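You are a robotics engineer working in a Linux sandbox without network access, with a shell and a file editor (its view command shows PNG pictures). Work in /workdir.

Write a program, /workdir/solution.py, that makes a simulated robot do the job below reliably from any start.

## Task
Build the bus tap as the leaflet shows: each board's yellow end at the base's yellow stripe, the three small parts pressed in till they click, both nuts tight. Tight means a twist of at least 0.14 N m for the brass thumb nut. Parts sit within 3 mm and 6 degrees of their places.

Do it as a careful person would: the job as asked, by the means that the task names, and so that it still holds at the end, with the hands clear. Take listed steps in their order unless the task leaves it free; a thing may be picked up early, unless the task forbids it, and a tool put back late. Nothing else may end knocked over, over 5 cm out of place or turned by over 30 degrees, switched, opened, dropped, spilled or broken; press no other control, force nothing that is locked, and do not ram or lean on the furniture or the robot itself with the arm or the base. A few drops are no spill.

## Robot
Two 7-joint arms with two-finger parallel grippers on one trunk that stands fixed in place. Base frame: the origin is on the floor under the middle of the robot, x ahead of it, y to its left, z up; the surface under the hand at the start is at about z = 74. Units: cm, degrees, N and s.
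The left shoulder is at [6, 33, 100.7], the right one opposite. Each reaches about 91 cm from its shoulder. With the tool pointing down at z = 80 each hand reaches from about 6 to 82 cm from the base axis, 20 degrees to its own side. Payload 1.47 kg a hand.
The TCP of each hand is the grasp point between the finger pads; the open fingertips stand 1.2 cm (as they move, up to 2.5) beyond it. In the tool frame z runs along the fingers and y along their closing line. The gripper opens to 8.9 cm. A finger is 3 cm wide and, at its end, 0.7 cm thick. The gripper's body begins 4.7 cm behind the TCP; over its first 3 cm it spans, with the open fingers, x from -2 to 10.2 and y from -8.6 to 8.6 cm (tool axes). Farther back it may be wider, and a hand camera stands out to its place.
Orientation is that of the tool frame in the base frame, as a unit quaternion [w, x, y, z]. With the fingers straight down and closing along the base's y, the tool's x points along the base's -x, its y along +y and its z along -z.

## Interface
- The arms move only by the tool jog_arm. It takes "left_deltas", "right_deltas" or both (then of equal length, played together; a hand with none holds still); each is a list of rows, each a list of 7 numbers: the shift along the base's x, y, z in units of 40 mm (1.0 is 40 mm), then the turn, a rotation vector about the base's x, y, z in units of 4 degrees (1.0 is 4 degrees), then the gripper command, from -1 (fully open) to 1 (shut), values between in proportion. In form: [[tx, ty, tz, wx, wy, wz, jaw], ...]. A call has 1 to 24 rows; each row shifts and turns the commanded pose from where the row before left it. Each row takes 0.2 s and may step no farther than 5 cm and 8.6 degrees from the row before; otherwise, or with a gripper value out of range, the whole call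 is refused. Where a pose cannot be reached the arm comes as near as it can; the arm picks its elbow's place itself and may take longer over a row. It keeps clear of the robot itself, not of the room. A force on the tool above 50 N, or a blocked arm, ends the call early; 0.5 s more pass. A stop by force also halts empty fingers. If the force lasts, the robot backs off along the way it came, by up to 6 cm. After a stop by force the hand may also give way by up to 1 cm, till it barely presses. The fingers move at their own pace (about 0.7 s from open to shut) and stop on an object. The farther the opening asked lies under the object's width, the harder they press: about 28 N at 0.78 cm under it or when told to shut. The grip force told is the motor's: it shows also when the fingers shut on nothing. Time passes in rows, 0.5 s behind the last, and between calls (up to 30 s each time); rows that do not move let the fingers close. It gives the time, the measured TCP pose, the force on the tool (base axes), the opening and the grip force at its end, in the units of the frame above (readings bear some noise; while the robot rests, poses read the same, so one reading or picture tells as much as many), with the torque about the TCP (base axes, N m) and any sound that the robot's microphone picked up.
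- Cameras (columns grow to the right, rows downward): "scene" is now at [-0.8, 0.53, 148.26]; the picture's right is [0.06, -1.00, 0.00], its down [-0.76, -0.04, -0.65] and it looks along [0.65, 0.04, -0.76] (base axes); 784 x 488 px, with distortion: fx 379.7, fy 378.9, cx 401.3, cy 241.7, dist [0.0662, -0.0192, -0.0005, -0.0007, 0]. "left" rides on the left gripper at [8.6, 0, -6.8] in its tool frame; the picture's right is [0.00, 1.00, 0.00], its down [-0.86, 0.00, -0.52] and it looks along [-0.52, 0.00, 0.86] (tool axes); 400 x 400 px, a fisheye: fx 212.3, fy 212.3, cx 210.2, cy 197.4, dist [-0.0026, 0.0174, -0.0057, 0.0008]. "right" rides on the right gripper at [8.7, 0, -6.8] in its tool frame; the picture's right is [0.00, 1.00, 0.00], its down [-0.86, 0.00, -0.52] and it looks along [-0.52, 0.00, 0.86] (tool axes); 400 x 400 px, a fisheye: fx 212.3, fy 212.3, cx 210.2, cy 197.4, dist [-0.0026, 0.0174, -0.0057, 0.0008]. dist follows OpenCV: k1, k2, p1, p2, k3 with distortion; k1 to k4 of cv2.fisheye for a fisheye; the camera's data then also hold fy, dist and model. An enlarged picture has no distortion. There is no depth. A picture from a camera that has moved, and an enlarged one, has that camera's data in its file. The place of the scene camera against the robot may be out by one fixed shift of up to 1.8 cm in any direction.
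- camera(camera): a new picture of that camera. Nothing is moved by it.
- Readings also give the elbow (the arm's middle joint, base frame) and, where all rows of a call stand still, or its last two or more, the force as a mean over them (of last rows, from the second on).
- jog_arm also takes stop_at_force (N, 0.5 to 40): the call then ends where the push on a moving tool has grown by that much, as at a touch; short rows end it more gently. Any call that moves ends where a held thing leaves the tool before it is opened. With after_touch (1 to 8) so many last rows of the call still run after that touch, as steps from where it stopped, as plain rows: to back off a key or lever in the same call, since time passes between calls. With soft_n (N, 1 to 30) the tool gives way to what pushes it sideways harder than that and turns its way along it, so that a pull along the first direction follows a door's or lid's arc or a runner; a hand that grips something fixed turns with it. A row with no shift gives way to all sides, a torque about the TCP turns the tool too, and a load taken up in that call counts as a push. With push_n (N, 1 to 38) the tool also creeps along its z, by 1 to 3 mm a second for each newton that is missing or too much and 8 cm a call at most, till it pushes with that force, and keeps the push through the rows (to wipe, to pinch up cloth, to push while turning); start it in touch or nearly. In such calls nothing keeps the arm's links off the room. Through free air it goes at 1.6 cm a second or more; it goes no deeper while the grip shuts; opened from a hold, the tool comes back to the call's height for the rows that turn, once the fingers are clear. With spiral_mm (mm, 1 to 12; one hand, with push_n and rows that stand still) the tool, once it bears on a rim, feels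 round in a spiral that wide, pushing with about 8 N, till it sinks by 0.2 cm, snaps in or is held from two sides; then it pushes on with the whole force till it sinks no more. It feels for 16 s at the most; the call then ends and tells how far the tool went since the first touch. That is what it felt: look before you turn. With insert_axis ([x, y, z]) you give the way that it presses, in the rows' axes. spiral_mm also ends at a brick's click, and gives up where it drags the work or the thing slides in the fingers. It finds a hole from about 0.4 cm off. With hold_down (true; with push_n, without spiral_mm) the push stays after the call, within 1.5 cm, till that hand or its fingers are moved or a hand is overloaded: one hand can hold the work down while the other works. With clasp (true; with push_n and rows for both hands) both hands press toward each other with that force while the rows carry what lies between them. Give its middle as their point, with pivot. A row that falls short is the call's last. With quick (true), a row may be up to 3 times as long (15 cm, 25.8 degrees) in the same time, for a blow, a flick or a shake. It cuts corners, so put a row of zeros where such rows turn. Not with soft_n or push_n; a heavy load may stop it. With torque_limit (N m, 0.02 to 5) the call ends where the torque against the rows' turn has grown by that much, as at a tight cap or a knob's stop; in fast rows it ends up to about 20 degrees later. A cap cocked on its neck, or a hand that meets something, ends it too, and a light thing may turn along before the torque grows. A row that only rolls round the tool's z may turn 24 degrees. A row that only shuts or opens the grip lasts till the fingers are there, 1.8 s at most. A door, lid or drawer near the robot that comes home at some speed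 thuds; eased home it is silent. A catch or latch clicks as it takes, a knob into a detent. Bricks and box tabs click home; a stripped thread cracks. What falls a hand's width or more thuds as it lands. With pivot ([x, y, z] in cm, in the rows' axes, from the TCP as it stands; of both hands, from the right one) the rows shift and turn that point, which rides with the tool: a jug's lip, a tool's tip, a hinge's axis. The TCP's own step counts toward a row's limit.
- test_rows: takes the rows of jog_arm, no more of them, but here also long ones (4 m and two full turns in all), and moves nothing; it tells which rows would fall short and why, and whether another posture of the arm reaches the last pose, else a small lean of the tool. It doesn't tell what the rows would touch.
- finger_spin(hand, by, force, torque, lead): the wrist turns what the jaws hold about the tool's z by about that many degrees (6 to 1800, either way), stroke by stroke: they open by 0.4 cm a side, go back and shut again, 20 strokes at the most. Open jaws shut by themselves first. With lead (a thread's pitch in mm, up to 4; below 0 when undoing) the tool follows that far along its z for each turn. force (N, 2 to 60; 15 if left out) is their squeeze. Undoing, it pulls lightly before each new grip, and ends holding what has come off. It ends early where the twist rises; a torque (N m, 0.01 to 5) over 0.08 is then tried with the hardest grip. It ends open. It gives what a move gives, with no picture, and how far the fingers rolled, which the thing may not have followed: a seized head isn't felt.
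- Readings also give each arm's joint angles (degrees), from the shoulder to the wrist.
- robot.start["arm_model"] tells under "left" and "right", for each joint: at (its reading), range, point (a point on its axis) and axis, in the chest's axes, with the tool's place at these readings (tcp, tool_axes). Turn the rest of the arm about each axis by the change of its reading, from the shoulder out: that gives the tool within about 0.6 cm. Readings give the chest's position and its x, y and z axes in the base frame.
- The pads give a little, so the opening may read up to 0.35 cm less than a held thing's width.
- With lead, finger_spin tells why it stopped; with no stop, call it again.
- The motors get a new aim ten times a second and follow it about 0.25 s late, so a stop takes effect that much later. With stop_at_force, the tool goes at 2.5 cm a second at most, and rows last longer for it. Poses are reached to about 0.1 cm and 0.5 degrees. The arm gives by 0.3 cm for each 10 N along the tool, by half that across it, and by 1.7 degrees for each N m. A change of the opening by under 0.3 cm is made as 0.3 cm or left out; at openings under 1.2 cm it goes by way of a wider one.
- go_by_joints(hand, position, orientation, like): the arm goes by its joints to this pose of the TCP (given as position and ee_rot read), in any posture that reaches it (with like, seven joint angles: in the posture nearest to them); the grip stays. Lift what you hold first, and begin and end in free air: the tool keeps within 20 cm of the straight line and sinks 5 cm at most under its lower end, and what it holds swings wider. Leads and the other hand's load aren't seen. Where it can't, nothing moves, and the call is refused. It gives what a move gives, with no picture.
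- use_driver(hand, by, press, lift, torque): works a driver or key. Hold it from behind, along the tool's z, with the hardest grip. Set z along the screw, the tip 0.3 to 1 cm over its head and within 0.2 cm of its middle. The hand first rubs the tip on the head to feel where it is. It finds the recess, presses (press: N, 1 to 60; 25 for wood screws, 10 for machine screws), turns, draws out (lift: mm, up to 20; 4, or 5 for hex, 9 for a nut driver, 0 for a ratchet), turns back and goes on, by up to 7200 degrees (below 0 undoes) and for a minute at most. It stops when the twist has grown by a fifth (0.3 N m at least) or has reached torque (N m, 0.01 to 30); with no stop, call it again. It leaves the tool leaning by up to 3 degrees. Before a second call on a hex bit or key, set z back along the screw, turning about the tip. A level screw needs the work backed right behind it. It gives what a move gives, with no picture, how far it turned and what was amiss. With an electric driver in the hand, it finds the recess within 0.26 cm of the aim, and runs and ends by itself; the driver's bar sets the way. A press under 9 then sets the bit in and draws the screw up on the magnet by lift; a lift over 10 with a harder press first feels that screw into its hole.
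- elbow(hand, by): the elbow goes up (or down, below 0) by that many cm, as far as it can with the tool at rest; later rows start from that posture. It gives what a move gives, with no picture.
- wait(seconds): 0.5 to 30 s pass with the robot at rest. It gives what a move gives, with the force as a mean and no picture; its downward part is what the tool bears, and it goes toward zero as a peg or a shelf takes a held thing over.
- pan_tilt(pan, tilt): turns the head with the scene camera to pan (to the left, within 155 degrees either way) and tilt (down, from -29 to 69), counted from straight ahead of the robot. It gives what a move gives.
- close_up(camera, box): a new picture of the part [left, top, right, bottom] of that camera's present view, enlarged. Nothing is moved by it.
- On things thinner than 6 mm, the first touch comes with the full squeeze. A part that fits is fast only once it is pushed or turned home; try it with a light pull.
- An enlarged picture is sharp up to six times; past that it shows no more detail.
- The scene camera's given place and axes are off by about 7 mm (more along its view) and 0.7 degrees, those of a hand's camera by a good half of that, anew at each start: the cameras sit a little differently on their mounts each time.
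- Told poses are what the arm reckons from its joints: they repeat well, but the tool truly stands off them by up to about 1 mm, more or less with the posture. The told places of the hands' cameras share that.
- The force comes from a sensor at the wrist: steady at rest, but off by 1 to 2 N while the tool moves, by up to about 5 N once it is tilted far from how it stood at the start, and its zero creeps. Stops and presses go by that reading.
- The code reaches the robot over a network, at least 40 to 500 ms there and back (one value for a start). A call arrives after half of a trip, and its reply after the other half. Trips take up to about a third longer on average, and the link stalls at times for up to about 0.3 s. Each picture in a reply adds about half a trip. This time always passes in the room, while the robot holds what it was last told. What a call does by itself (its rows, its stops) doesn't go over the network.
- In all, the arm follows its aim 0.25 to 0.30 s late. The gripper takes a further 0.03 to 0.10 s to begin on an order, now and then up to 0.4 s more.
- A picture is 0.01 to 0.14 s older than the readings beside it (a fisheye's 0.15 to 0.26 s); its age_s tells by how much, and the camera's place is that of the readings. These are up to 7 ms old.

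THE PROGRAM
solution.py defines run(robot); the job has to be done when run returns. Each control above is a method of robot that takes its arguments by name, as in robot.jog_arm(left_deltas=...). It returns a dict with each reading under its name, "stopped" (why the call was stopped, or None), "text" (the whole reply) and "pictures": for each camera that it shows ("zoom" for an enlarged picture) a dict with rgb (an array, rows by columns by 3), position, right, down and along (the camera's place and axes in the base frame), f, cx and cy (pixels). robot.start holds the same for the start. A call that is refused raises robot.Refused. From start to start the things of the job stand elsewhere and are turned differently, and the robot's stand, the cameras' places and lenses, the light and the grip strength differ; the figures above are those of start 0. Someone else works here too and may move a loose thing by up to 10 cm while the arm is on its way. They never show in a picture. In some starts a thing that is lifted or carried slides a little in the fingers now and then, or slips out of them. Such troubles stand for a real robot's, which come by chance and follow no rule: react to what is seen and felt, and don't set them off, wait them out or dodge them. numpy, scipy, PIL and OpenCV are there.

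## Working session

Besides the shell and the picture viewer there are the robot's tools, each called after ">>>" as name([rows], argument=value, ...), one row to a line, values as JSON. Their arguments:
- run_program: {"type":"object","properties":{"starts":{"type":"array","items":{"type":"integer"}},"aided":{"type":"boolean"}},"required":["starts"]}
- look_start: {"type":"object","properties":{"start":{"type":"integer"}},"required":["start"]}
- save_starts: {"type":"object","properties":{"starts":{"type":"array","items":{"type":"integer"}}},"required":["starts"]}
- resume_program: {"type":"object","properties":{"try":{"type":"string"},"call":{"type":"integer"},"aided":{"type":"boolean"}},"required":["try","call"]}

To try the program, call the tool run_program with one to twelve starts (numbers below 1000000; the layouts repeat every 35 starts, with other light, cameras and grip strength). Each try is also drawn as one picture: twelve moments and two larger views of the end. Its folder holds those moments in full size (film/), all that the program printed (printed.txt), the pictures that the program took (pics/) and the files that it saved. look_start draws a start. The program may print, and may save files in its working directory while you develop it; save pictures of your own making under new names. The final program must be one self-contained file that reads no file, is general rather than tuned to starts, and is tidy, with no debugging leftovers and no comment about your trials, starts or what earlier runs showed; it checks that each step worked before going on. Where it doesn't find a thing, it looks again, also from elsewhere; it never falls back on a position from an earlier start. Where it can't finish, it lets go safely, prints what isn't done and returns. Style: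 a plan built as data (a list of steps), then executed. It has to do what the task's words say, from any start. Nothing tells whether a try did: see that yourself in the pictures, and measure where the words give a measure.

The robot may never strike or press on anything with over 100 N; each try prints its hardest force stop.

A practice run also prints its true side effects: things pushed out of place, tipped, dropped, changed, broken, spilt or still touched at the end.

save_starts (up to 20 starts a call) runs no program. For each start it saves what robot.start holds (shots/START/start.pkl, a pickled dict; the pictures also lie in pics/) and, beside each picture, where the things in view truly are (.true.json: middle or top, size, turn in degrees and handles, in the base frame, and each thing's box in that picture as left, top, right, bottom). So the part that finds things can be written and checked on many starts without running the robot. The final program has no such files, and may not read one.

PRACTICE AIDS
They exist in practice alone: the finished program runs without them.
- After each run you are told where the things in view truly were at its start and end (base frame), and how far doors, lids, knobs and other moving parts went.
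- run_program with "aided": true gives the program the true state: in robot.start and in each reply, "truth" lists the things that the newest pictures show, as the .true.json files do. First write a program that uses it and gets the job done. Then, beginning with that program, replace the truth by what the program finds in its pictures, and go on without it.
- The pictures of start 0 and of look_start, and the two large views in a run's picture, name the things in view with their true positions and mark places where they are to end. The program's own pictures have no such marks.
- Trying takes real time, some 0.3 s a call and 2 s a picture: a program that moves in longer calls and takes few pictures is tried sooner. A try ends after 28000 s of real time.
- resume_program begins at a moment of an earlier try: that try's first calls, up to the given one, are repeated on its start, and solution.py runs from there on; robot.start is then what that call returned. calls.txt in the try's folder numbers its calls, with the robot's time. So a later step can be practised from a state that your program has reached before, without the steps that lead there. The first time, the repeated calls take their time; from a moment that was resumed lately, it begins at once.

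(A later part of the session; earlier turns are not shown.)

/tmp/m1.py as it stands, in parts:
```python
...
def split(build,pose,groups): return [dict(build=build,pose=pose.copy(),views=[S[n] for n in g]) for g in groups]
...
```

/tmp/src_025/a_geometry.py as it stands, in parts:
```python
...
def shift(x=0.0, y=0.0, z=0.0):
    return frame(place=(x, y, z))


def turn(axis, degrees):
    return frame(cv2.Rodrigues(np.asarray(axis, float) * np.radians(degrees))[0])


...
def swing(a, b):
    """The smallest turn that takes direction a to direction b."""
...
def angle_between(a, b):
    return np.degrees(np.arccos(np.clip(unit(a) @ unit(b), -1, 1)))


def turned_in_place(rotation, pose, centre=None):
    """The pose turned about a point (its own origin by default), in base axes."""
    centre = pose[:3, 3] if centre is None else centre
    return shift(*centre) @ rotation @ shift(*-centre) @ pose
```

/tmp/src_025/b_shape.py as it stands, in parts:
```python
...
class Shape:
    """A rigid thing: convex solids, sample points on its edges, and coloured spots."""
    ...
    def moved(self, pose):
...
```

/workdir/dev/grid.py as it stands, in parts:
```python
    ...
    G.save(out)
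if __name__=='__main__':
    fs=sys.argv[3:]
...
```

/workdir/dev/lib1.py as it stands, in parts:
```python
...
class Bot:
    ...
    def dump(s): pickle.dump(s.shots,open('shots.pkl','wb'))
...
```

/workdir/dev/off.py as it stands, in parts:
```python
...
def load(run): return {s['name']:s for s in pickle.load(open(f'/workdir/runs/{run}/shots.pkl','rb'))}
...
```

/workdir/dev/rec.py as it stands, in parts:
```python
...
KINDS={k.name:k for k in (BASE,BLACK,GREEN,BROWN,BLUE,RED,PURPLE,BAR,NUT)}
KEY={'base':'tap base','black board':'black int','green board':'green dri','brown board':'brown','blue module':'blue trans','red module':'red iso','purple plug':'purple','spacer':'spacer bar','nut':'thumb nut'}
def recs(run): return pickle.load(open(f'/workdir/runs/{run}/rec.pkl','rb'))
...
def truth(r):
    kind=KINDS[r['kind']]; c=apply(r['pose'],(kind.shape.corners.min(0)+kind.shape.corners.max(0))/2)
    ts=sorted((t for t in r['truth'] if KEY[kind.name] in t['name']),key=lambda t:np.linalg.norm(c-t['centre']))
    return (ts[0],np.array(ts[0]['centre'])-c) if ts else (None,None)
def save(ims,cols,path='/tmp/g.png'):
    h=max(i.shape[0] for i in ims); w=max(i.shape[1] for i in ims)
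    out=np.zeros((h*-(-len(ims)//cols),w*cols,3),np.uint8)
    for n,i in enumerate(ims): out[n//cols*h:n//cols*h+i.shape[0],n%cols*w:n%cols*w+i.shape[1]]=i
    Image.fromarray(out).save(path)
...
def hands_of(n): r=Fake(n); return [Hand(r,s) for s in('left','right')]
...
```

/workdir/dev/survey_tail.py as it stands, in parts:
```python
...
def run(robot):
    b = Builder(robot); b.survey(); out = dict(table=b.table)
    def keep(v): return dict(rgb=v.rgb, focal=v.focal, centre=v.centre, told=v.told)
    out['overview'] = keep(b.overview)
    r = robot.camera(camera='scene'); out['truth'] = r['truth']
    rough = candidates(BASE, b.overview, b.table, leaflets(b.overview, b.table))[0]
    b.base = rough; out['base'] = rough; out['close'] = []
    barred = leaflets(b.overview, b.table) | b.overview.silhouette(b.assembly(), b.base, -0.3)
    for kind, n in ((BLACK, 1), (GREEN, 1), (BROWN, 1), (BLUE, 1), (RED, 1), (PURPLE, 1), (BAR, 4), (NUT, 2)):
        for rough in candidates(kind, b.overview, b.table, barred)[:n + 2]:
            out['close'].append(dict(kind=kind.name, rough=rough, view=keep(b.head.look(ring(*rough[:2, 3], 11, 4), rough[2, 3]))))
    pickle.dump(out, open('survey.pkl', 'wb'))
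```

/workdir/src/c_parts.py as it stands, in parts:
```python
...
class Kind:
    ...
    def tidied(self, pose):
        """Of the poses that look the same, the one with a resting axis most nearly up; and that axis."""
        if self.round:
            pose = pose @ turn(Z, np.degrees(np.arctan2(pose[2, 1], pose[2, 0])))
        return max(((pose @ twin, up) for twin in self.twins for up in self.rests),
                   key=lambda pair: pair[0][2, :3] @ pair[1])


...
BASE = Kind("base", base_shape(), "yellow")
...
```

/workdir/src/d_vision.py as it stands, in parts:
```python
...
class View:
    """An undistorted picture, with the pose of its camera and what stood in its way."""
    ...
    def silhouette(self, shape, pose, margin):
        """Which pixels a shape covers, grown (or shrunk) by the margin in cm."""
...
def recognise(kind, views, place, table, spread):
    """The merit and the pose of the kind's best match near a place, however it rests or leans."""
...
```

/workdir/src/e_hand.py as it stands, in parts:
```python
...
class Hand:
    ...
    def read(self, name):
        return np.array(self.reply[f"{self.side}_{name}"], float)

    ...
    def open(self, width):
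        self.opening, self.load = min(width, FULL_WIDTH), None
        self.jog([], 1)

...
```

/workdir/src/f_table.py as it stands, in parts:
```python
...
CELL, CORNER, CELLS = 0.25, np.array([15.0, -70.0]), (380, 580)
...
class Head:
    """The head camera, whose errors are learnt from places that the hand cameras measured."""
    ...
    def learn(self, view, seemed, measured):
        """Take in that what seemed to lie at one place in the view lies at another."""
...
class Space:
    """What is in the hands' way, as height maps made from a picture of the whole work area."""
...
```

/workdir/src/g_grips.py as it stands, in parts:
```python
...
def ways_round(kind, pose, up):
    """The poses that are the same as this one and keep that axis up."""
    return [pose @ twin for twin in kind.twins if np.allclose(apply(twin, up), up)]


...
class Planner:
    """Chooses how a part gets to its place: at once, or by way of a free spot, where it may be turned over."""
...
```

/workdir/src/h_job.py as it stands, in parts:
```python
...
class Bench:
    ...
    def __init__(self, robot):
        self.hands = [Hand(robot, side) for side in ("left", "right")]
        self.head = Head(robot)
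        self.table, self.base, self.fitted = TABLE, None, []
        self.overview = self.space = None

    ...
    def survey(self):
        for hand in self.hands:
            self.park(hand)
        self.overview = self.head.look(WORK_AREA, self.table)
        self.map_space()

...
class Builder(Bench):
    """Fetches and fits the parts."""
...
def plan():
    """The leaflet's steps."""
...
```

>>> run_program(starts=[35,36,37,38,39,40,41,42,43,44,45,46], aided=true)

```text
start 35: the program ran to its end; ended at 21 s after 30 calls; force stops 0; side effects: none; picture: runs/027_start35/film.png
truly, at the start (base frame, cm): bus tap base middle [53.5, 8.9, 78.1], turned 165.0 degrees; black interface board middle [65.6, 34.3, 76.1], turned 6.0 degrees; green driver board middle [64.7, 43.0, 76.1], turned 6.0 degrees; brown perfboard middle [72.7, 22.6, 75.7], turned 79.0 degrees; white spacer bar middle [67.7, -10.0, 75.4], turned -73.0 degrees; white spacer bar middle [71.6, -23.7, 75.4], turned -70.0 degrees; white spacer bar middle [50.9, -24.1, 75.2], turned -59.0 degrees; white spacer bar middle [80.4, -24.6, 75.4], turned -102.0 degrees; blue transceiver module middle [79.4, -12.3, 75.6], turned 32.0 degrees; red isolator module middle [63.3, -4.4, 75.2], turned -152.0 degrees; purple resistor plug middle [71.1, 4.8, 74.8], turned -114.0 degrees; brass thumb nut middle [65.0, 0.9, 74.9], turned -98.0 degrees; brass thumb nut middle [69.8, 10.2, 74.9], turned -164.0 degrees; teal battery cell middle [63.3, -28.5, 78.1], turned -90.0 degrees; teal battery cell middle [61.3, -33.3, 78.1], turned -90.0 degrees; teal battery cell middle [67.3, -28.5, 78.1], turned -90.0 degrees
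truly, at the end (base frame, cm): bus tap base middle [53.5, 8.9, 78.1], turned 165.0 degrees; black interface board middle [65.6, 34.3, 76.1], turned 6.0 degrees; green driver board middle [64.7, 43.0, 76.1], turned 6.0 degrees; brown perfboard middle [72.7, 22.6, 75.7], turned 79.0 degrees; white spacer bar middle [67.7, -10.0, 75.4], turned -73.0 degrees; white spacer bar middle [71.6, -23.7, 75.4], turned -70.0 degrees; white spacer bar middle [50.9, -24.1, 75.2], turned -59.0 degrees; white spacer bar middle [80.4, -24.6, 75.4], turned -102.0 degrees; blue transceiver module middle [79.4, -12.3, 75.6], turned 32.0 degrees; red isolator module middle [63.3, -4.4, 75.2], turned -152.0 degrees; purple resistor plug middle [71.1, 4.8, 74.8], turned -114.0 degrees; brass thumb nut middle [65.0, 0.9, 74.9], turned -98.0 degrees; brass thumb nut middle [69.8, 10.2, 74.9], turned -164.0 degrees; teal battery cell middle [61.3, -33.3, 78.1], turned -90.0 degrees; new gear middle [62.2, 57.1, 74.8], turned -90.0 degrees; teal battery cell middle [65.3, -33.3, 78.1], turned -90.0 degrees

start 36: the program ran to its end; ended at 31 s after 32 calls; force stops 0; side effects: none; picture: runs/027_start36/film.png
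truly, at the start (base frame, cm): bus tap base middle [54.0, -1.0, 78.2], turned -90.0 degrees; black interface board middle [56.9, 24.6, 76.1], turned -1.0 degrees; green driver board middle [57.1, 33.4, 76.1], turned -1.0 degrees; brown perfboard middle [47.0, 14.7, 74.9], turned -172.0 degrees; white spacer bar middle [70.9, -26.9, 75.4], turned -30.0 degrees; white spacer bar middle [51.1, -20.9, 75.4], turned -44.0 degrees; white spacer bar middle [51.7, -13.6, 75.4], turned 43.0 degrees; white spacer bar middle [35.5, -24.3, 75.2], turned 36.0 degrees; blue transceiver module middle [57.3, -13.6, 75.2], turned 178.0 degrees; red isolator module middle [42.1, -2.8, 75.0], turned -79.0 degrees; purple resistor plug middle [57.7, -21.0, 74.8], turned 154.0 degrees; brass thumb nut middle [62.9, 2.7, 74.9], turned -33.0 degrees; brass thumb nut middle [61.9, -4.9, 74.9], turned -8.0 degrees; teal battery cell middle [53.3, -38.5, 78.1], turned -90.0 degrees; teal battery cell middle [57.3, -38.5, 78.1], turned -90.0 degrees; teal battery cell middle [51.3, -43.3, 78.1], turned -90.0 degrees
truly, at the end (base frame, cm): bus tap base middle [54.0, -1.0, 78.2], turned -90.0 degrees; black interface board middle [56.9, 24.6, 76.1], turned -1.0 degrees; green driver board middle [57.1, 33.4, 76.1], turned -1.0 degrees; brown perfboard middle [47.0, 14.7, 74.9], turned -172.0 degrees; white spacer bar middle [70.9, -26.9, 75.4], turned -30.0 degrees; white spacer bar middle [51.1, -20.9, 75.4], turned -44.0 degrees; white spacer bar middle [51.7, -13.6, 75.4], turned 43.0 degrees; white spacer bar middle [35.5, -24.3, 75.2], turned 36.0 degrees; blue transceiver module middle [57.3, -13.6, 75.2], turned 178.0 degrees; red isolator module middle [42.1, -2.8, 75.0],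 turned -79.0 degrees; purple resistor plug middle [57.7, -21.0, 74.8], turned 154.0 degrees; brass thumb nut middle [62.9, 2.7, 74.9], turned -33.0 degrees; brass thumb nut middle [61.9, -4.9, 74.9], turned -8.0 degrees; teal battery cell middle [51.3, -43.3, 78.1], turned -90.0 degrees; red knurled nut middle [58.2, 62.1, 85.9], turned -90.0 degrees; teal battery cell middle [53.3, -38.5, 78.1], turned -90.0 degrees

start 37: the program ran to its end; ended at 25 s after 33 calls; force stops 0; side effects: none; picture: runs/027_start37/film.png
truly, at the start (base frame, cm): bus tap base middle [58.5, 9.0, 78.2], turned -100.0 degrees; black interface board middle [60.1, 33.3, 76.1], turned 1.0 degrees; green driver board middle [60.0, 42.1, 76.1], turned 1.0 degrees; brown perfboard middle [65.4, 24.0, 76.3], turned 35.0 degrees; white spacer bar middle [52.2, 24.0, 75.4], turned -80.0 degrees; white spacer bar middle [43.4, 10.0, 75.2], turned -5.0 degrees; white spacer bar middle [39.9, -9.6, 75.2], turned 48.0 degrees; white spacer bar middle [71.7, -23.3, 75.4], turned 103.0 degrees; blue transceiver module middle [63.0, -6.6, 75.2], turned 139.0 degrees; red isolator module middle [57.5, -13.2, 75.2], turned -77.0 degrees; purple resistor plug middle [80.8, -11.1, 74.8], turned 10.0 degrees; brass thumb nut middle [70.7, 23.2, 74.9], turned -33.0 degrees; brass thumb nut middle [67.6, 14.1, 74.9], turned -150.0 degrees; teal battery cell middle [58.3, -28.5, 78.1], turned -90.0 degrees; teal battery cell middle [56.3, -33.3, 78.1], turned -90.0 degrees; teal battery cell middle [62.3, -28.5, 78.1], turned -90.0 degrees
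truly, at the end (base frame, cm): bus tap base middle [58.5, 9.0, 78.2], turned -100.0 degrees; black interface board middle [60.1, 33.3, 76.1], turned 1.0 degrees; green driver board middle [60.0, 42.1, 76.1], turned 1.0 degrees; brown perfboard middle [65.4, 24.0, 76.3], turned 35.0 degrees; white spacer bar middle [52.2, 24.0, 75.4], turned -80.0 degrees; white spacer bar middle [43.4, 10.0, 75.2], turned -5.0 degrees; white spacer bar middle [39.9, -9.6, 75.2], turned 48.0 degrees; white spacer bar middle [71.7, -23.3, 75.4], turned 103.0 degrees; blue transceiver module middle [63.0, -6.6, 75.2], turned 139.0 degrees; red isolator module middle [57.5, -13.2, 75.2], turned -77.0 degrees; purple resistor plug middle [80.8, -11.1, 74.8], turned 10.0 degrees; brass thumb nut middle [70.7, 23.2, 74.9], turned -33.0 degrees; brass thumb nut middle [67.6, 14.1, 74.9], turned -150.0 degrees; teal battery cell middle [56.3, -33.3, 78.1], turned -90.0 degrees; new gear middle [57.2, 57.1, 74.8], turned -90.0 degrees; teal battery cell middle [60.3, -33.3, 78.1], turned -90.0 degrees

start 38: the program ran to its end; ended at 27 s after 31 calls; force stops 0; side effects: none; picture: runs/027_start38/film.png
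truly, at the start (base frame, cm): bus tap base middle [59.3, 5.8, 78.2], turned 40.0 degrees; black interface board middle [66.7, 31.0, 76.1], turned -27.0 degrees; green driver board middle [70.7, 38.8, 76.1], turned -27.0 degrees; brown perfboard middle [59.6, 24.6, 76.3], turned 142.0 degrees; white spacer bar middle [73.5, -21.0, 75.3], turned 77.0 degrees; white spacer bar middle [66.2, -7.4, 75.4], turned -161.0 degrees; white spacer bar middle [47.3, -10.6, 75.2], turned -139.0 degrees; white spacer bar middle [84.3, -19.2, 75.4], turned -158.0 degrees; blue transceiver module middle [71.3, 11.8, 75.2], turned -48.0 degrees; red isolator module middle [61.8, -14.2, 75.2], turned -174.0 degrees; purple resistor plug middle [43.3, -0.5, 74.6], turned -59.0 degrees; brass thumb nut middle [76.0, 9.2, 74.9], turned 14.0 degrees; brass thumb nut middle [71.7, 5.2, 74.9], turned -37.0 degrees; board rest middle [67.0, 30.8, 74.9], turned -117.0 degrees; teal battery cell middle [63.3, -28.5, 78.1], turned -90.0 degrees; teal battery cell middle [61.3, -33.3, 78.1], turned -90.0 degrees
truly, at the end (base frame, cm): bus tap base middle [59.3, 5.8, 78.2], turned 40.0 degrees; black interface board middle [66.7, 31.0, 76.1], turned -27.0 degrees; green driver board middle [70.7, 38.8, 76.1], turned -27.0 degrees; brown perfboard middle [59.6, 24.6, 76.3], turned 142.0 degrees; white spacer bar middle [73.5, -21.0, 75.3], turned 77.0 degrees; white spacer bar middle [66.2, -7.4, 75.4], turned -161.0 degrees; white spacer bar middle [47.3, -10.6, 75.2], turned -139.0 degrees; white spacer bar middle [84.3, -19.2, 75.4], turned -158.0 degrees; blue transceiver module middle [71.3, 11.8, 75.2], turned -48.0 degrees; red isolator module middle [61.8, -14.2, 75.2], turned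 -174.0 degrees; purple resistor plug middle [43.3, -0.5, 74.6], turned -59.0 degrees; brass thumb nut middle [76.0, 9.2, 74.9], turned 14.0 degrees; brass thumb nut middle [71.7, 5.2, 74.9], turned -37.0 degrees; teal battery cell middle [61.3, -33.3, 78.1], turned -90.0 degrees; new gear middle [62.2, 57.1, 74.8], turned -90.0 degrees; teal battery cell middle [65.3, -33.3, 78.1], turned -90.0 degrees

start 39: the program ran to its end; ended at 16 s after 32 calls; force stops 0; side effects: none; picture: runs/027_start39/film.png
truly, at the start (base frame, cm): bus tap base middle [59.3, 10.8, 78.2], turned -94.0 degrees; black interface board middle [59.1, 33.2, 76.1], turned 11.0 degrees; green driver board middle [57.5, 41.9, 76.1], turned 11.0 degrees; brown perfboard middle [68.9, 19.7, 75.8], turned -89.0 degrees; white spacer bar middle [47.1, 5.5, 75.2], turned -102.0 degrees; white spacer bar middle [47.2, 10.9, 75.2], turned 163.0 degrees; white spacer bar middle [55.5, -2.7, 75.4], turned 70.0 degrees; white spacer bar middle [46.3, -2.8, 75.2], turned -23.0 degrees; blue transceiver module middle [63.0, -5.5, 75.2], turned -121.0 degrees; red isolator module middle [72.5, -15.2, 75.4], turned -175.0 degrees; purple resistor plug middle [62.5, -22.9, 74.8], turned -84.0 degrees; brass thumb nut middle [70.8, 10.4, 74.9], turned -119.0 degrees; board rest middle [59.4, 33.3, 74.9], turned -79.0 degrees; teal battery cell middle [58.3, -28.5, 78.1], turned -90.0 degrees; teal battery cell middle [56.3, -33.3, 78.1], turned -90.0 degrees; teal battery cell middle [62.3, -28.5, 78.1], turned -90.0 degrees
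truly, at the end (base frame, cm): bus tap base middle [59.3, 10.8, 78.2], turned -94.0 degrees; black interface board middle [59.1, 33.2, 76.1], turned 11.0 degrees; green driver board middle [57.5, 41.9, 76.1], turned 11.0 degrees; brown perfboard middle [68.9, 19.7, 75.8], turned -89.0 degrees; white spacer bar middle [47.1, 5.5, 75.2], turned -102.0 degrees; white spacer bar middle [47.2, 10.9, 75.2], turned 163.0 degrees; white spacer bar middle [55.5, -2.7, 75.4], turned 70.0 degrees; white spacer bar middle [46.3, -2.8, 75.2], turned -23.0 degrees; blue transceiver module middle [63.0, -5.5, 75.2], turned -121.0 degrees; red isolator module middle [72.5, -15.2, 75.4], turned -175.0 degrees; purple resistor plug middle [62.5, -22.9, 74.8], turned -84.0 degrees; brass thumb nut middle [71.5, 15.5, 74.9], turned 91.0 degrees; brass thumb nut middle [70.8, 10.4, 74.9], turned -119.0 degrees; teal battery cell middle [56.3, -33.3, 78.1], turned -90.0 degrees; new gear middle [57.2, 57.1, 74.8], turned -90.0 degrees; teal battery cell middle [60.3, -33.3, 78.1], turned -90.0 degrees

start 40: the program ran to its end; ended at 24 s after 32 calls; force stops 0; side effects: none; picture: runs/027_start40/film.png
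truly, at the start (base frame, cm): bus tap base middle [58.8, 15.1, 78.2], turned -88.0 degrees; black interface board middle [64.4, 38.5, 76.1], turned 1.0 degrees; green driver board middle [64.2, 47.3, 76.1], turned 1.0 degrees; brown perfboard middle [64.6, 29.7, 76.3], turned 1.0 degrees; white spacer bar middle [46.0, 8.9, 75.2], turned -40.0 degrees; white spacer bar middle [80.2, -9.9, 75.4], turned 66.0 degrees; white spacer bar middle [70.9, -16.3, 75.4], turned 42.0 degrees; white spacer bar middle [57.7, -7.5, 75.4], turned -140.0 degrees; blue transceiver module middle [55.0, 3.6, 75.2], turned -64.0 degrees; red isolator module middle [62.8, 1.4, 75.2], turned -49.0 degrees; purple resistor plug middle [55.6, -18.2, 74.8], turned -93.0 degrees; brass thumb nut middle [68.5, 19.5, 74.9], turned 168.0 degrees; brass thumb nut middle [73.6, 24.2, 74.9], turned -43.0 degrees; teal battery cell middle [58.3, -23.5, 78.1], turned -90.0 degrees; teal battery cell middle [62.3, -23.5, 78.1], turned -90.0 degrees; teal battery cell middle [56.3, -28.3, 78.1], turned -90.0 degrees
truly, at the end (base frame, cm): bus tap base middle [58.8, 15.1, 78.2], turned -88.0 degrees; black interface board middle [64.4, 38.5, 76.1], turned 1.0 degrees; green driver board middle [64.2, 47.3, 76.1], turned 1.0 degrees; brown perfboard middle [64.6, 29.7, 76.3], turned 1.0 degrees; white spacer bar middle [46.0, 8.9, 75.2], turned -40.0 degrees; white spacer bar middle [80.2, -9.9, 75.4], turned 66.0 degrees; white spacer bar middle [70.9, -16.3, 75.4], turned 42.0 degrees; white spacer bar middle [57.7, -7.5, 75.4], turned -140.0 degrees; blue transceiver module middle [55.0, 3.6, 75.2], turned -64.0 degrees; red isolator module middle [62.8, 1.4, 75.2], turned -49.0 degrees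; purple resistor plug middle [55.6, -18.2, 74.8], turned -93.0 degrees; brass thumb nut middle [68.5, 19.5, 74.9], turned 168.0 degrees; brass thumb nut middle [73.6, 24.2, 74.9], turned -43.0 degrees; teal battery cell middle [56.3, -28.3, 78.1], turned -90.0 degrees; new gear middle [57.2, 62.1, 74.8], turned -90.0 degrees; battery pack base middle [61.8, -52.2, 78.3], turned -90.0 degrees

start 41: the program ran to its end; ended at 24 s after 31 calls; force stops 0; side effects: none; picture: runs/027_start41/film.png
truly, at the start (base frame, cm): bus tap base middle [50.4, 8.5, 78.1], turned 172.0 degrees; black interface board middle [61.6, 28.9, 76.1], turned -32.0 degrees; green driver board middle [66.3, 36.4, 76.1], turned -32.0 degrees; brown perfboard middle [66.8, 10.3, 76.1], turned 112.0 degrees; white spacer bar middle [52.9, -11.9, 75.4], turned 92.0 degrees; white spacer bar middle [71.0, -15.9, 75.4], turned 103.0 degrees; white spacer bar middle [43.5, -13.4, 75.2], turned -6.0 degrees; white spacer bar middle [58.6, -5.9, 75.4], turned -16.0 degrees; blue transceiver module middle [71.8, -23.5, 75.2], turned 91.0 degrees; red isolator module middle [37.4, -16.1, 75.0], turned 159.0 degrees; purple resistor plug middle [38.7, -3.4, 74.6], turned -161.0 degrees; brass thumb nut middle [50.9, -1.9, 74.9], turned 137.0 degrees; teal battery cell middle [53.3, -33.5, 78.1], turned -90.0 degrees; teal battery cell middle [51.3, -38.3, 78.1], turned -90.0 degrees; teal battery cell middle [57.3, -33.5, 78.1], turned -90.0 degrees; teal battery cell middle [55.3, -38.3, 78.1], turned -90.0 degrees
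truly, at the end (base frame, cm): bus tap base middle [50.4, 8.5, 78.1], turned 172.0 degrees; black interface board middle [61.6, 28.9, 76.1], turned -32.0 degrees; green driver board middle [66.3, 36.4, 76.1], turned -32.0 degrees; brown perfboard middle [66.8, 10.3, 76.1], turned 112.0 degrees; white spacer bar middle [52.9, -11.9, 75.4], turned 92.0 degrees; white spacer bar middle [71.0, -15.9, 75.4], turned 103.0 degrees; white spacer bar middle [43.5, -13.4, 75.2], turned -6.0 degrees; white spacer bar middle [58.6, -5.9, 75.4], turned -16.0 degrees; blue transceiver module middle [71.8, -23.5, 75.2], turned 91.0 degrees; red isolator module middle [37.4, -16.1, 75.0], turned 159.0 degrees; purple resistor plug middle [38.7, -3.4, 74.6], turned -161.0 degrees; brass thumb nut middle [67.5, 8.3, 74.9], turned 85.0 degrees; brass thumb nut middle [50.9, -1.9, 74.9], turned 137.0 degrees; teal battery cell middle [51.3, -38.3, 78.1], turned -90.0 degrees; new gear middle [52.2, 52.1, 74.8], turned -90.0 degrees; teal battery cell middle [55.3, -38.3, 78.1], turned -90.0 degrees

start 42: the program ran to its end; ended at 18 s after 32 calls; force stops 0; side effects: none; picture: runs/027_start42/film.png
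truly, at the start (base frame, cm): bus tap base middle [54.8, -0.1, 78.2], turned -90.0 degrees; black interface board middle [56.5, 23.0, 76.1], turned 9.0 degrees; green driver board middle [55.1, 31.7, 76.1], turned 9.0 degrees; brown perfboard middle [51.6, 12.9, 75.8], turned 168.0 degrees; white spacer bar middle [49.2, -25.1, 75.4], turned -31.0 degrees; white spacer bar middle [43.5, -10.2, 75.2], turned 142.0 degrees; white spacer bar middle [42.5, -17.7, 75.2], turned -136.0 degrees; white spacer bar middle [52.2, -16.9, 75.4], turned -78.0 degrees; blue transceiver module middle [50.5, -11.4, 75.2], turned -160.0 degrees; red isolator module middle [77.7, -21.7, 75.2], turned 154.0 degrees; purple resistor plug middle [53.3, -31.3, 74.7], turned -151.0 degrees; brass thumb nut middle [65.3, 0.0, 74.9], turned 20.0 degrees; brass thumb nut middle [55.4, -11.3, 74.9], turned -145.0 degrees; board rest middle [56.8, 23.0, 74.9], turned -81.0 degrees; teal battery cell middle [53.3, -38.5, 78.1], turned -90.0 degrees; teal battery cell middle [51.3, -43.3, 78.1], turned -90.0 degrees
truly, at the end (base frame, cm): bus tap base middle [54.8, -0.1, 78.2], turned -90.0 degrees; black interface board middle [56.5, 23.0, 76.1], turned 9.0 degrees; green driver board middle [55.1, 31.7, 76.1], turned 9.0 degrees; brown perfboard middle [51.6, 12.9, 75.8], turned 168.0 degrees; white spacer bar middle [49.2, -25.1, 75.4], turned -31.0 degrees; white spacer bar middle [43.5, -10.2, 75.2], turned 142.0 degrees; white spacer bar middle [42.5, -17.7, 75.2], turned -136.0 degrees; white spacer bar middle [52.2, -16.9, 75.4], turned -78.0 degrees; blue transceiver module middle [50.5, -11.4, 75.2], turned -160.0 degrees; red isolator module middle [77.7, -21.7, 75.2],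 turned 154.0 degrees; purple resistor plug middle [53.3, -31.3, 74.7], turned -151.0 degrees; brass thumb nut middle [65.3, 0.0, 74.9], turned 20.0 degrees; brass thumb nut middle [55.4, -11.3, 74.9], turned -145.0 degrees; teal battery cell middle [51.3, -43.3, 78.1], turned -90.0 degrees; red knurled nut middle [58.2, 62.1, 85.9], turned -90.0 degrees; teal battery cell middle [53.3, -38.5, 78.1], turned -90.0 degrees

start 43: the program ran to its end; ended at 19 s after 34 calls; force stops 0; side effects: none; picture: runs/027_start43/film.png
truly, at the start (base frame, cm): bus tap base middle [56.1, 4.1, 78.2], turned 5.0 degrees; black interface board middle [57.4, 23.4, 76.1], turned -5.0 degrees; green driver board middle [58.3, 32.1, 76.1], turned -5.0 degrees; brown perfboard middle [70.2, 18.2, 75.6], turned -86.0 degrees; white spacer bar middle [69.6, -0.3, 75.4], turned 86.0 degrees; white spacer bar middle [62.5, -10.9, 75.4], turned -157.0 degrees; white spacer bar middle [65.1, -26.3, 75.4], turned 64.0 degrees; white spacer bar middle [69.2, 6.4, 75.4], turned -156.0 degrees; blue transceiver module middle [43.5, -5.1, 75.0], turned 75.0 degrees; red isolator module middle [46.3, -21.6, 75.0], turned 135.0 degrees; purple resistor plug middle [57.9, -19.2, 74.8], turned 155.0 degrees; brass thumb nut middle [72.3, 12.3, 74.9], turned 94.0 degrees; brass thumb nut middle [60.0, -4.1, 74.9], turned 82.0 degrees; board rest middle [57.7, 23.3, 74.9], turned -95.0 degrees; teal battery cell middle [58.3, -33.5, 78.1], turned -90.0 degrees; teal battery cell middle [56.3, -38.3, 78.1], turned -90.0 degrees
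truly, at the end (base frame, cm): bus tap base middle [56.1, 4.1, 78.2], turned 5.0 degrees; black interface board middle [57.4, 23.4, 76.1], turned -5.0 degrees; green driver board middle [58.3, 32.1, 76.1], turned -5.0 degrees; brown perfboard middle [70.2, 18.2, 75.6], turned -86.0 degrees; white spacer bar middle [69.6, -0.3, 75.4], turned 86.0 degrees; white spacer bar middle [62.5, -10.9, 75.4], turned -157.0 degrees; white spacer bar middle [65.1, -26.3, 75.4], turned 64.0 degrees; white spacer bar middle [69.2, 6.4, 75.4], turned -156.0 degrees; blue transceiver module middle [43.5, -5.1, 75.0], turned 75.0 degrees; red isolator module middle [46.3, -21.6, 75.0], turned 135.0 degrees; purple resistor plug middle [57.9, -19.2, 74.8], turned 155.0 degrees; brass thumb nut middle [72.3, 12.3, 74.9], turned 94.0 degrees; brass thumb nut middle [60.0, -4.1, 74.9], turned 82.0 degrees; teal battery cell middle [56.3, -38.3, 78.1], turned -90.0 degrees; new gear middle [57.2, 52.1, 74.8], turned -90.0 degrees; teal battery cell middle [60.3, -38.3, 78.1], turned -90.0 degrees

start 44: the program ran to its end; ended at 21 s after 34 calls; force stops 0; side effects: none; picture: runs/027_start44/film.png
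truly, at the start (base frame, cm): bus tap base middle [55.7, 11.0, 78.2], turned -92.0 degrees; black interface board middle [58.9, 33.6, 76.1], turned 12.0 degrees; green driver board middle [57.1, 42.2, 76.1], turned 12.0 degrees; brown perfboard middle [60.8, 25.0, 76.3], turned 12.0 degrees; white spacer bar middle [44.9, 10.9, 75.3], turned 79.0 degrees; white spacer bar middle [56.2, -7.7, 75.4], turned -160.0 degrees; white spacer bar middle [49.5, -4.7, 75.4], turned -81.0 degrees; white spacer bar middle [65.5, -22.9, 75.4], turned 91.0 degrees; blue transceiver module middle [48.7, -23.6, 75.2], turned -69.0 degrees; red isolator module middle [70.3, -18.1, 75.2], turned -157.0 degrees; purple resistor plug middle [37.7, 12.1, 74.6], turned -161.0 degrees; brass thumb nut middle [67.8, 17.6, 74.9], turned 21.0 degrees; brass thumb nut middle [50.6, 0.0, 74.9], turned 172.0 degrees; teal battery cell middle [53.3, -28.5, 78.1], turned -90.0 degrees; board rest middle [59.2, 33.7, 74.9], turned -78.0 degrees; teal battery cell middle [51.3, -33.3, 78.1], turned -90.0 degrees
truly, at the end (base frame, cm): bus tap base middle [55.7, 11.0, 78.2], turned -92.0 degrees; black interface board middle [58.9, 33.6, 76.1], turned 12.0 degrees; green driver board middle [57.1, 42.2, 76.1], turned 12.0 degrees; brown perfboard middle [60.8, 25.0, 76.3], turned 12.0 degrees; white spacer bar middle [44.9, 10.9, 75.3], turned 79.0 degrees; white spacer bar middle [56.2, -7.7, 75.4], turned -160.0 degrees; white spacer bar middle [49.5, -4.7, 75.4], turned -81.0 degrees; white spacer bar middle [65.5, -22.9, 75.4], turned 91.0 degrees; blue transceiver module middle [48.7, -23.6, 75.2], turned -69.0 degrees; red isolator module middle [70.3, -18.1, 75.2], turned -157.0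 degrees; purple resistor plug middle [37.7, 12.1, 74.6], turned -161.0 degrees; brass thumb nut middle [67.8, 17.6, 74.9], turned 21.0 degrees; brass thumb nut middle [50.6, 0.0, 74.9], turned 172.0 degrees; teal battery cell middle [51.3, -33.3, 78.1], turned -90.0 degrees; new gear middle [52.2, 57.1, 74.8], turned -90.0 degrees; teal battery cell middle [55.3, -33.3, 78.1], turned -90.0 degrees

start 45: the program ran to its end; ended at 23 s after 33 calls; force stops 0; side effects: none; picture: runs/027_start45/film.png
truly, at the start (base frame, cm): bus tap base middle [54.8, 9.9, 78.2], turned -90.0 degrees; black interface board middle [53.2, 33.0, 76.1], turned -4.0 degrees; green driver board middle [53.8, 41.8, 76.1], turned -4.0 degrees; brown perfboard middle [44.0, 1.4, 74.9], turned -62.0 degrees; white spacer bar middle [42.9, 16.2, 75.2], turned -15.0 degrees; white spacer bar middle [34.7, -16.3, 75.2], turned -9.0 degrees; white spacer bar middle [73.0, -6.7, 75.4], turned 159.0 degrees; white spacer bar middle [56.4, -4.4, 75.4], turned 164.0 degrees; blue transceiver module middle [51.0, -12.5, 75.2], turned 77.0 degrees; red isolator module middle [61.7, -1.9, 75.2], turned 155.0 degrees; purple resistor plug middle [55.3, -20.4, 74.8], turned -173.0 degrees; brass thumb nut middle [66.1, 12.2, 74.9], turned -107.0 degrees; brass thumb nut middle [63.4, 7.0, 74.9], turned -160.0 degrees; board rest middle [53.5, 33.0, 74.9], turned -94.0 degrees; teal battery cell middle [53.3, -28.5, 78.1], turned -90.0 degrees; teal battery cell middle [57.3, -28.5, 78.1], turned -90.0 degrees
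truly, at the end (base frame, cm): bus tap base middle [54.8, 9.9, 78.2], turned -90.0 degrees; black interface board middle [53.2, 33.0, 76.1], turned -4.0 degrees; green driver board middle [53.8, 41.8, 76.1], turned -4.0 degrees; brown perfboard middle [44.0, 1.4, 74.9], turned -62.0 degrees; white spacer bar middle [42.9, 16.2, 75.2], turned -15.0 degrees; white spacer bar middle [34.7, -16.3, 75.2], turned -9.0 degrees; white spacer bar middle [73.0, -6.7, 75.4], turned 159.0 degrees; white spacer bar middle [56.4, -4.4, 75.4], turned 164.0 degrees; blue transceiver module middle [51.0, -12.5, 75.2], turned 77.0 degrees; red isolator module middle [61.7, -1.9, 75.2], turned 155.0 degrees; purple resistor plug middle [55.3, -20.4, 74.8], turned -173.0 degrees; brass thumb nut middle [66.1, 12.2, 74.9], turned -107.0 degrees; brass thumb nut middle [63.4, 7.0, 74.9], turned -160.0 degrees; teal battery cell middle [51.3, -33.3, 78.1], turned -90.0 degrees; new gear middle [52.2, 57.1, 74.8], turned -90.0 degrees; teal battery cell middle [55.3, -33.3, 78.1], turned -90.0 degrees

start 46: the program ran to its end; ended at 23 s after 30 calls; force stops 0; side effects: none; picture: runs/027_start46/film.png
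truly, at the start (base frame, cm): bus tap base middle [59.8, 14.9, 78.2], turned -90.0 degrees; black interface board middle [64.8, 37.3, 76.1], turned -2.0 degrees; green driver board middle [65.1, 46.1, 76.1], turned -2.0 degrees; brown perfboard middle [49.2, 21.9, 74.9], turned 76.0 degrees; white spacer bar middle [62.9, -9.3, 75.4], turned -136.0 degrees; white spacer bar middle [59.0, 0.0, 75.4], turned -89.0 degrees; white spacer bar middle [55.7, -8.8, 75.4], turned 170.0 degrees; white spacer bar middle [72.6, 13.1, 75.4], turned -138.0 degrees; blue transceiver module middle [47.2, 0.8, 75.0], turned -81.0 degrees; red isolator module middle [43.9, -6.4, 75.0], turned -11.0 degrees; purple resistor plug middle [75.5, -7.3, 74.8], turned -115.0 degrees; brass thumb nut middle [72.0, 19.2, 74.9], turned 157.0 degrees; brass thumb nut middle [67.5, 14.2, 74.9], turned 0.0 degrees; teal battery cell middle [58.3, -23.5, 78.1], turned -90.0 degrees; teal battery cell middle [56.3, -28.3, 78.1], turned -90.0 degrees; teal battery cell middle [62.3, -23.5, 78.1], turned -90.0 degrees
truly, at the end (base frame, cm): bus tap base middle [59.8, 14.9, 78.2], turned -90.0 degrees; black interface board middle [64.8, 37.3, 76.1], turned -2.0 degrees; green driver board middle [65.1, 46.1, 76.1], turned -2.0 degrees; brown perfboard middle [49.2, 21.9, 74.9], turned 76.0 degrees; white spacer bar middle [62.9, -9.3, 75.4], turned -136.0 degrees; white spacer bar middle [59.0, 0.0, 75.4], turned -89.0 degrees; white spacer bar middle [55.7, -8.8, 75.4], turned 170.0 degrees; white spacer bar middle [72.6, 13.1, 75.4], turned -138.0 degrees; blue transceiver module middle [47.2, 0.8, 75.0], turned -81.0 degrees; red isolator module middle [43.9, -6.4, 75.0], turned -11.0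 degrees; purple resistor plug middle [75.5, -7.3, 74.8], turned -115.0 degrees; brass thumb nut middle [72.0, 19.2, 74.9], turned 157.0 degrees; brass thumb nut middle [67.5, 14.2, 74.9], turned 0.0 degrees; teal battery cell middle [56.3, -28.3, 78.1], turned -90.0 degrees; new gear middle [57.2, 62.1, 74.8], turned -90.0 degrees; battery pack base middle [61.8, -52.2, 78.3], turned -90.0 degrees
```

```bash
cd /workdir; cat > dev/bench.py <<'E'
exec(open('/workdir/dev/rec.py').read())
import os
def vw(d,corr=np.eye(4)): return View(d['rgb'],d['focal'],d['centre'],d['told'],corr)
def prepare(path):
    cache=path.replace('survey.pkl','recog.pkl'); d=pickle.load(open(path,'rb'))
    if os.path.exists(cache): return d,pickle.load(open(cache,'rb'))
    out=[]
    for c in d['close']:
        k=KINDS[c['kind']]; score,pose=recognise(k,[vw(c['view'])],c['rough'][:3,3],74.,1.2)
        t,off=truth(dict(kind=k.name,pose=pose,truth=d['truth']))
        eye=c['view']['told'][:3,3]
        ok=t is not None and angle_between(pose[:3,3]+off-eye,pose[:3,3]-eye)<1.8
        out.append(dict(kind=k.name,score=score,pose=pose,true=shift(*off)@pose if ok else None,t=t))
    pickle.dump(out,open(cache,'wb')); return d,out
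def world(path):
    d,R=prepare(path); n=int(path.split('start')[-1].split('/')[0])%35
    ov=vw(d['overview']); head=Head.__new__(Head); head.correction=np.eye(4); head.landmarks=[]; head.told=ov.told
    t,off=truth(dict(kind='base',pose=d['base'],truth=d['truth'])); base=shift(*t['centre'])@shift(z=-3)@turn(Z,t['yaw'])
    head.learn(ov,d['base'][:3,3],base[:3,3])
    for r in R:
        if r['true'] is not None and r['kind'] in('black board','blue module'): head.learn(ov,r['pose'][:3,3],r['true'][:3,3])
    ov.correction=head.correction
    return d,R,ov,base,hands_of(n),n
if __name__=='__main__':
  ims=[]
  for path in sorted(glob.glob(f'/workdir/runs/{sys.argv[1]}/survey.pkl')):
    d,R,ov,base,hs,n=world(path); table=base[2,3]-1.1
    print('##',n,' '.join(f"{r['kind'][:3]}:{r['score']:.2f}{'*' if r['true'] is not None else ''}" for r in R if r['true'] is None and r['score']>.55 or r['true'] is not None and r['score']<.72),'| missing',[k for k,c in(('black board',1),('green board',1),('brown board',1),('blue module',1),('red module',1),('purple plug',1),('spacer',4),('nut',2)) if len({tuple(r['t']['centre']) for r in R if r['kind']==k and r['true'] is not None})<c])
    fitted=Shape()+BASE.shape; line=[]
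    steps=[s for s in plan() if s.action is not Builder.tighten]; pool={}
    for r in R:
        if r['true'] is not None: pool.setdefault(r['kind'],{}).setdefault(tuple(r['t']['centre']),r)
    for s in steps:
        k=s.kind; c=pool.get(k.name)
        if c:
            r=c.pop(next(iter(c))); pose,up=k.tidied(r['true'])
            if r['t']['tilt']%90<3 or r['t']['tilt']%90>87: pose=turned_in_place(swing(pose[:3,:3]@up,Z),pose)
            goals=ways_round(k,base@shift(*s.place),Z); hist=[]
            for moves in range(5):
                sp=Space(ov,table,fitted.moved(base),ov.silhouette(k.shape,pose,.6))
                t=Planner(sp,hs,k,[]).plan(pose,goals,moves>0)
                if not t: hist.append(f'NONE@{pose[:2,3].round()}'); break
                hist.append(f"{t.hand.side[0]}{t.cost:.0f}" if t.cost<4 else f"{t.hand.side[0]}{t.cost:.1f}!@{pose[:2,3].round()}")
                if t.final: break
                pose=t.end
            line.append(k.name[:3]+':'+'>'.join(hist))
        fitted=fitted+k.shape.moved(shift(*s.place))
    print('   ',' '.join(line),flush=True)
    im=np.dstack([np.clip((sp.fixed-table)*25,0,255),np.clip(sp.loose*15,0,255),np.zeros(CELLS)]).astype(np.uint8)
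    for t in d['truth']:
        if 'batt' in t['name'] and 'cell' in t['name']: cv2.circle(im,tuple(np.rint((np.array(t['centre'][:2])-CORNER)/CELL).astype(int)[::-1].tolist()),4,(255,255,255),1)
    ims.append(cv2.resize(im[110:310,50:230][::-1,::-1],None,fx=1.4,fy=1.4))
  save(ims,6)
E
time python3 dev/bench.py '027_*'
```

```text
## 0 bro:0.58* bro:0.56 spa:0.59 spa:0.76 nut:0.76 nut:0.61 | missing []
    bla:l1>l1 blu:r2>l2>l1 red:l1 spa:r1 spa:r1>l1 gre:l1>l1 pur:l2>l1>l0 spa:r1 spa:NONE@[ 72. -24.] bro:l1>l1 nut:l1 nut:l1
## 1 bla:0.60 gre:0.67 bro:0.61 spa:0.63 spa:0.56 spa:0.56 nut:0.85 nut:0.82 | missing ['spacer']
    bla:l1 blu:r1 red:r1 spa:r1 spa:r1 gre:l1 pur:r3>r2>r1 bro:l1 nut:r1 nut:r1
## 2 bro:0.61 blu:0.69 spa:0.55 nut:0.79 nut:0.86 | missing []
    bla:l1 blu:r1 red:r1 spa:l1 spa:r1>r1 gre:l1 pur:NONE@[ 81. -11.] spa:l1 spa:l1 bro:l1 nut:l1 nut:l1
## 3 bro:0.60 bro:0.70* spa:0.76 spa:0.65 spa:0.74 spa:0.55 nut:0.56 | missing ['spacer']
    bla:l1 blu:l1 red:r1>r1 spa:r1 spa:r1 gre:l2 pur:l2>l1 bro:l1 nut:l1 nut:l1>l1
## 4 bla:0.57 gre:0.64 bro:0.64 spa:0.60 spa:0.61 nut:0.82 nut:0.71* nut:0.73 | missing []
    bla:l1 blu:l1 red:r2>r1 spa:l1 spa:l1 gre:l1 pur:NONE@[ 62. -23.] spa:l1 spa:l1 bro:l1 nut:l1 nut:NONE@[72. 16.]
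## 5 gre:0.61 bro:0.58 spa:0.57 spa:0.59 spa:0.58 spa:0.57 nut:0.75 nut:0.64 | missing ['spacer']
    bla:l1 blu:l1 red:l1 spa:l1 spa:l1 gre:l1 pur:r1>r1 bro:l0 nut:l1 nut:l0
## 6 gre:0.64 bro:0.64 spa:0.73 spa:0.61 spa:0.57 nut:0.69 nut:0.79 | missing ['spacer', 'nut']
    bla:l1 blu:r1 red:l1 spa:r1 spa:l1 gre:l1>l1 pur:r2>r1 bro:l1 nut:l1
## 7 bla:0.57 gre:0.64 bro:0.60 spa:0.63 nut:0.64 nut:0.63 | missing []
    bla:l1 blu:r1 red:r2>r1 spa:r1 spa:r1 gre:l1 pur:r3>r2>r1 spa:r1 spa:r1 bro:l1 nut:r1 nut:l1
## 8 bro:0.62 spa:0.58 spa:0.60 spa:0.76 spa:0.73 nut:0.82 nut:0.69 | missing ['spacer']
    bla:l1 blu:r1 red:r1 spa:r1 spa:r1 gre:l1 pur:r2>r1>r1 bro:l1 nut:l1 nut:l3
## 9 bla:0.60 gre:0.64 bro:0.63 spa:0.63 spa:0.67 spa:0.65 nut:0.80 nut:0.73 | missing ['spacer']
    bla:l1 blu:r1 red:r1 spa:r1 spa:l1 gre:l1 pur:l4>r2>l1 spa:l1 bro:l1 nut:l1 nut:l1
## 10 bla:0.59 gre:0.64 bro:0.60 spa:0.56 spa:0.59 spa:0.62 nut:0.60 nut:0.71 | missing ['spacer']
    bla:l1 blu:r1 red:l2 spa:l1 spa:l1 gre:l1 pur:r2>r1 spa:l1 bro:l1 nut:l1 nut:l1
## 11 bla:0.62 bla:0.55 gre:0.65 bro:0.66 spa:0.63 spa:0.65 spa:0.67 nut:0.81 nut:0.63 | missing ['spacer']
    bla:l1 blu:l1 red:l1 spa:l1 spa:l1 gre:l1 pur:r3>r1>r1 spa:l1 bro:l1 nut:l1 nut:l0
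real	2m18.913s
user	2m17.362s
sys	0m2.701s
```

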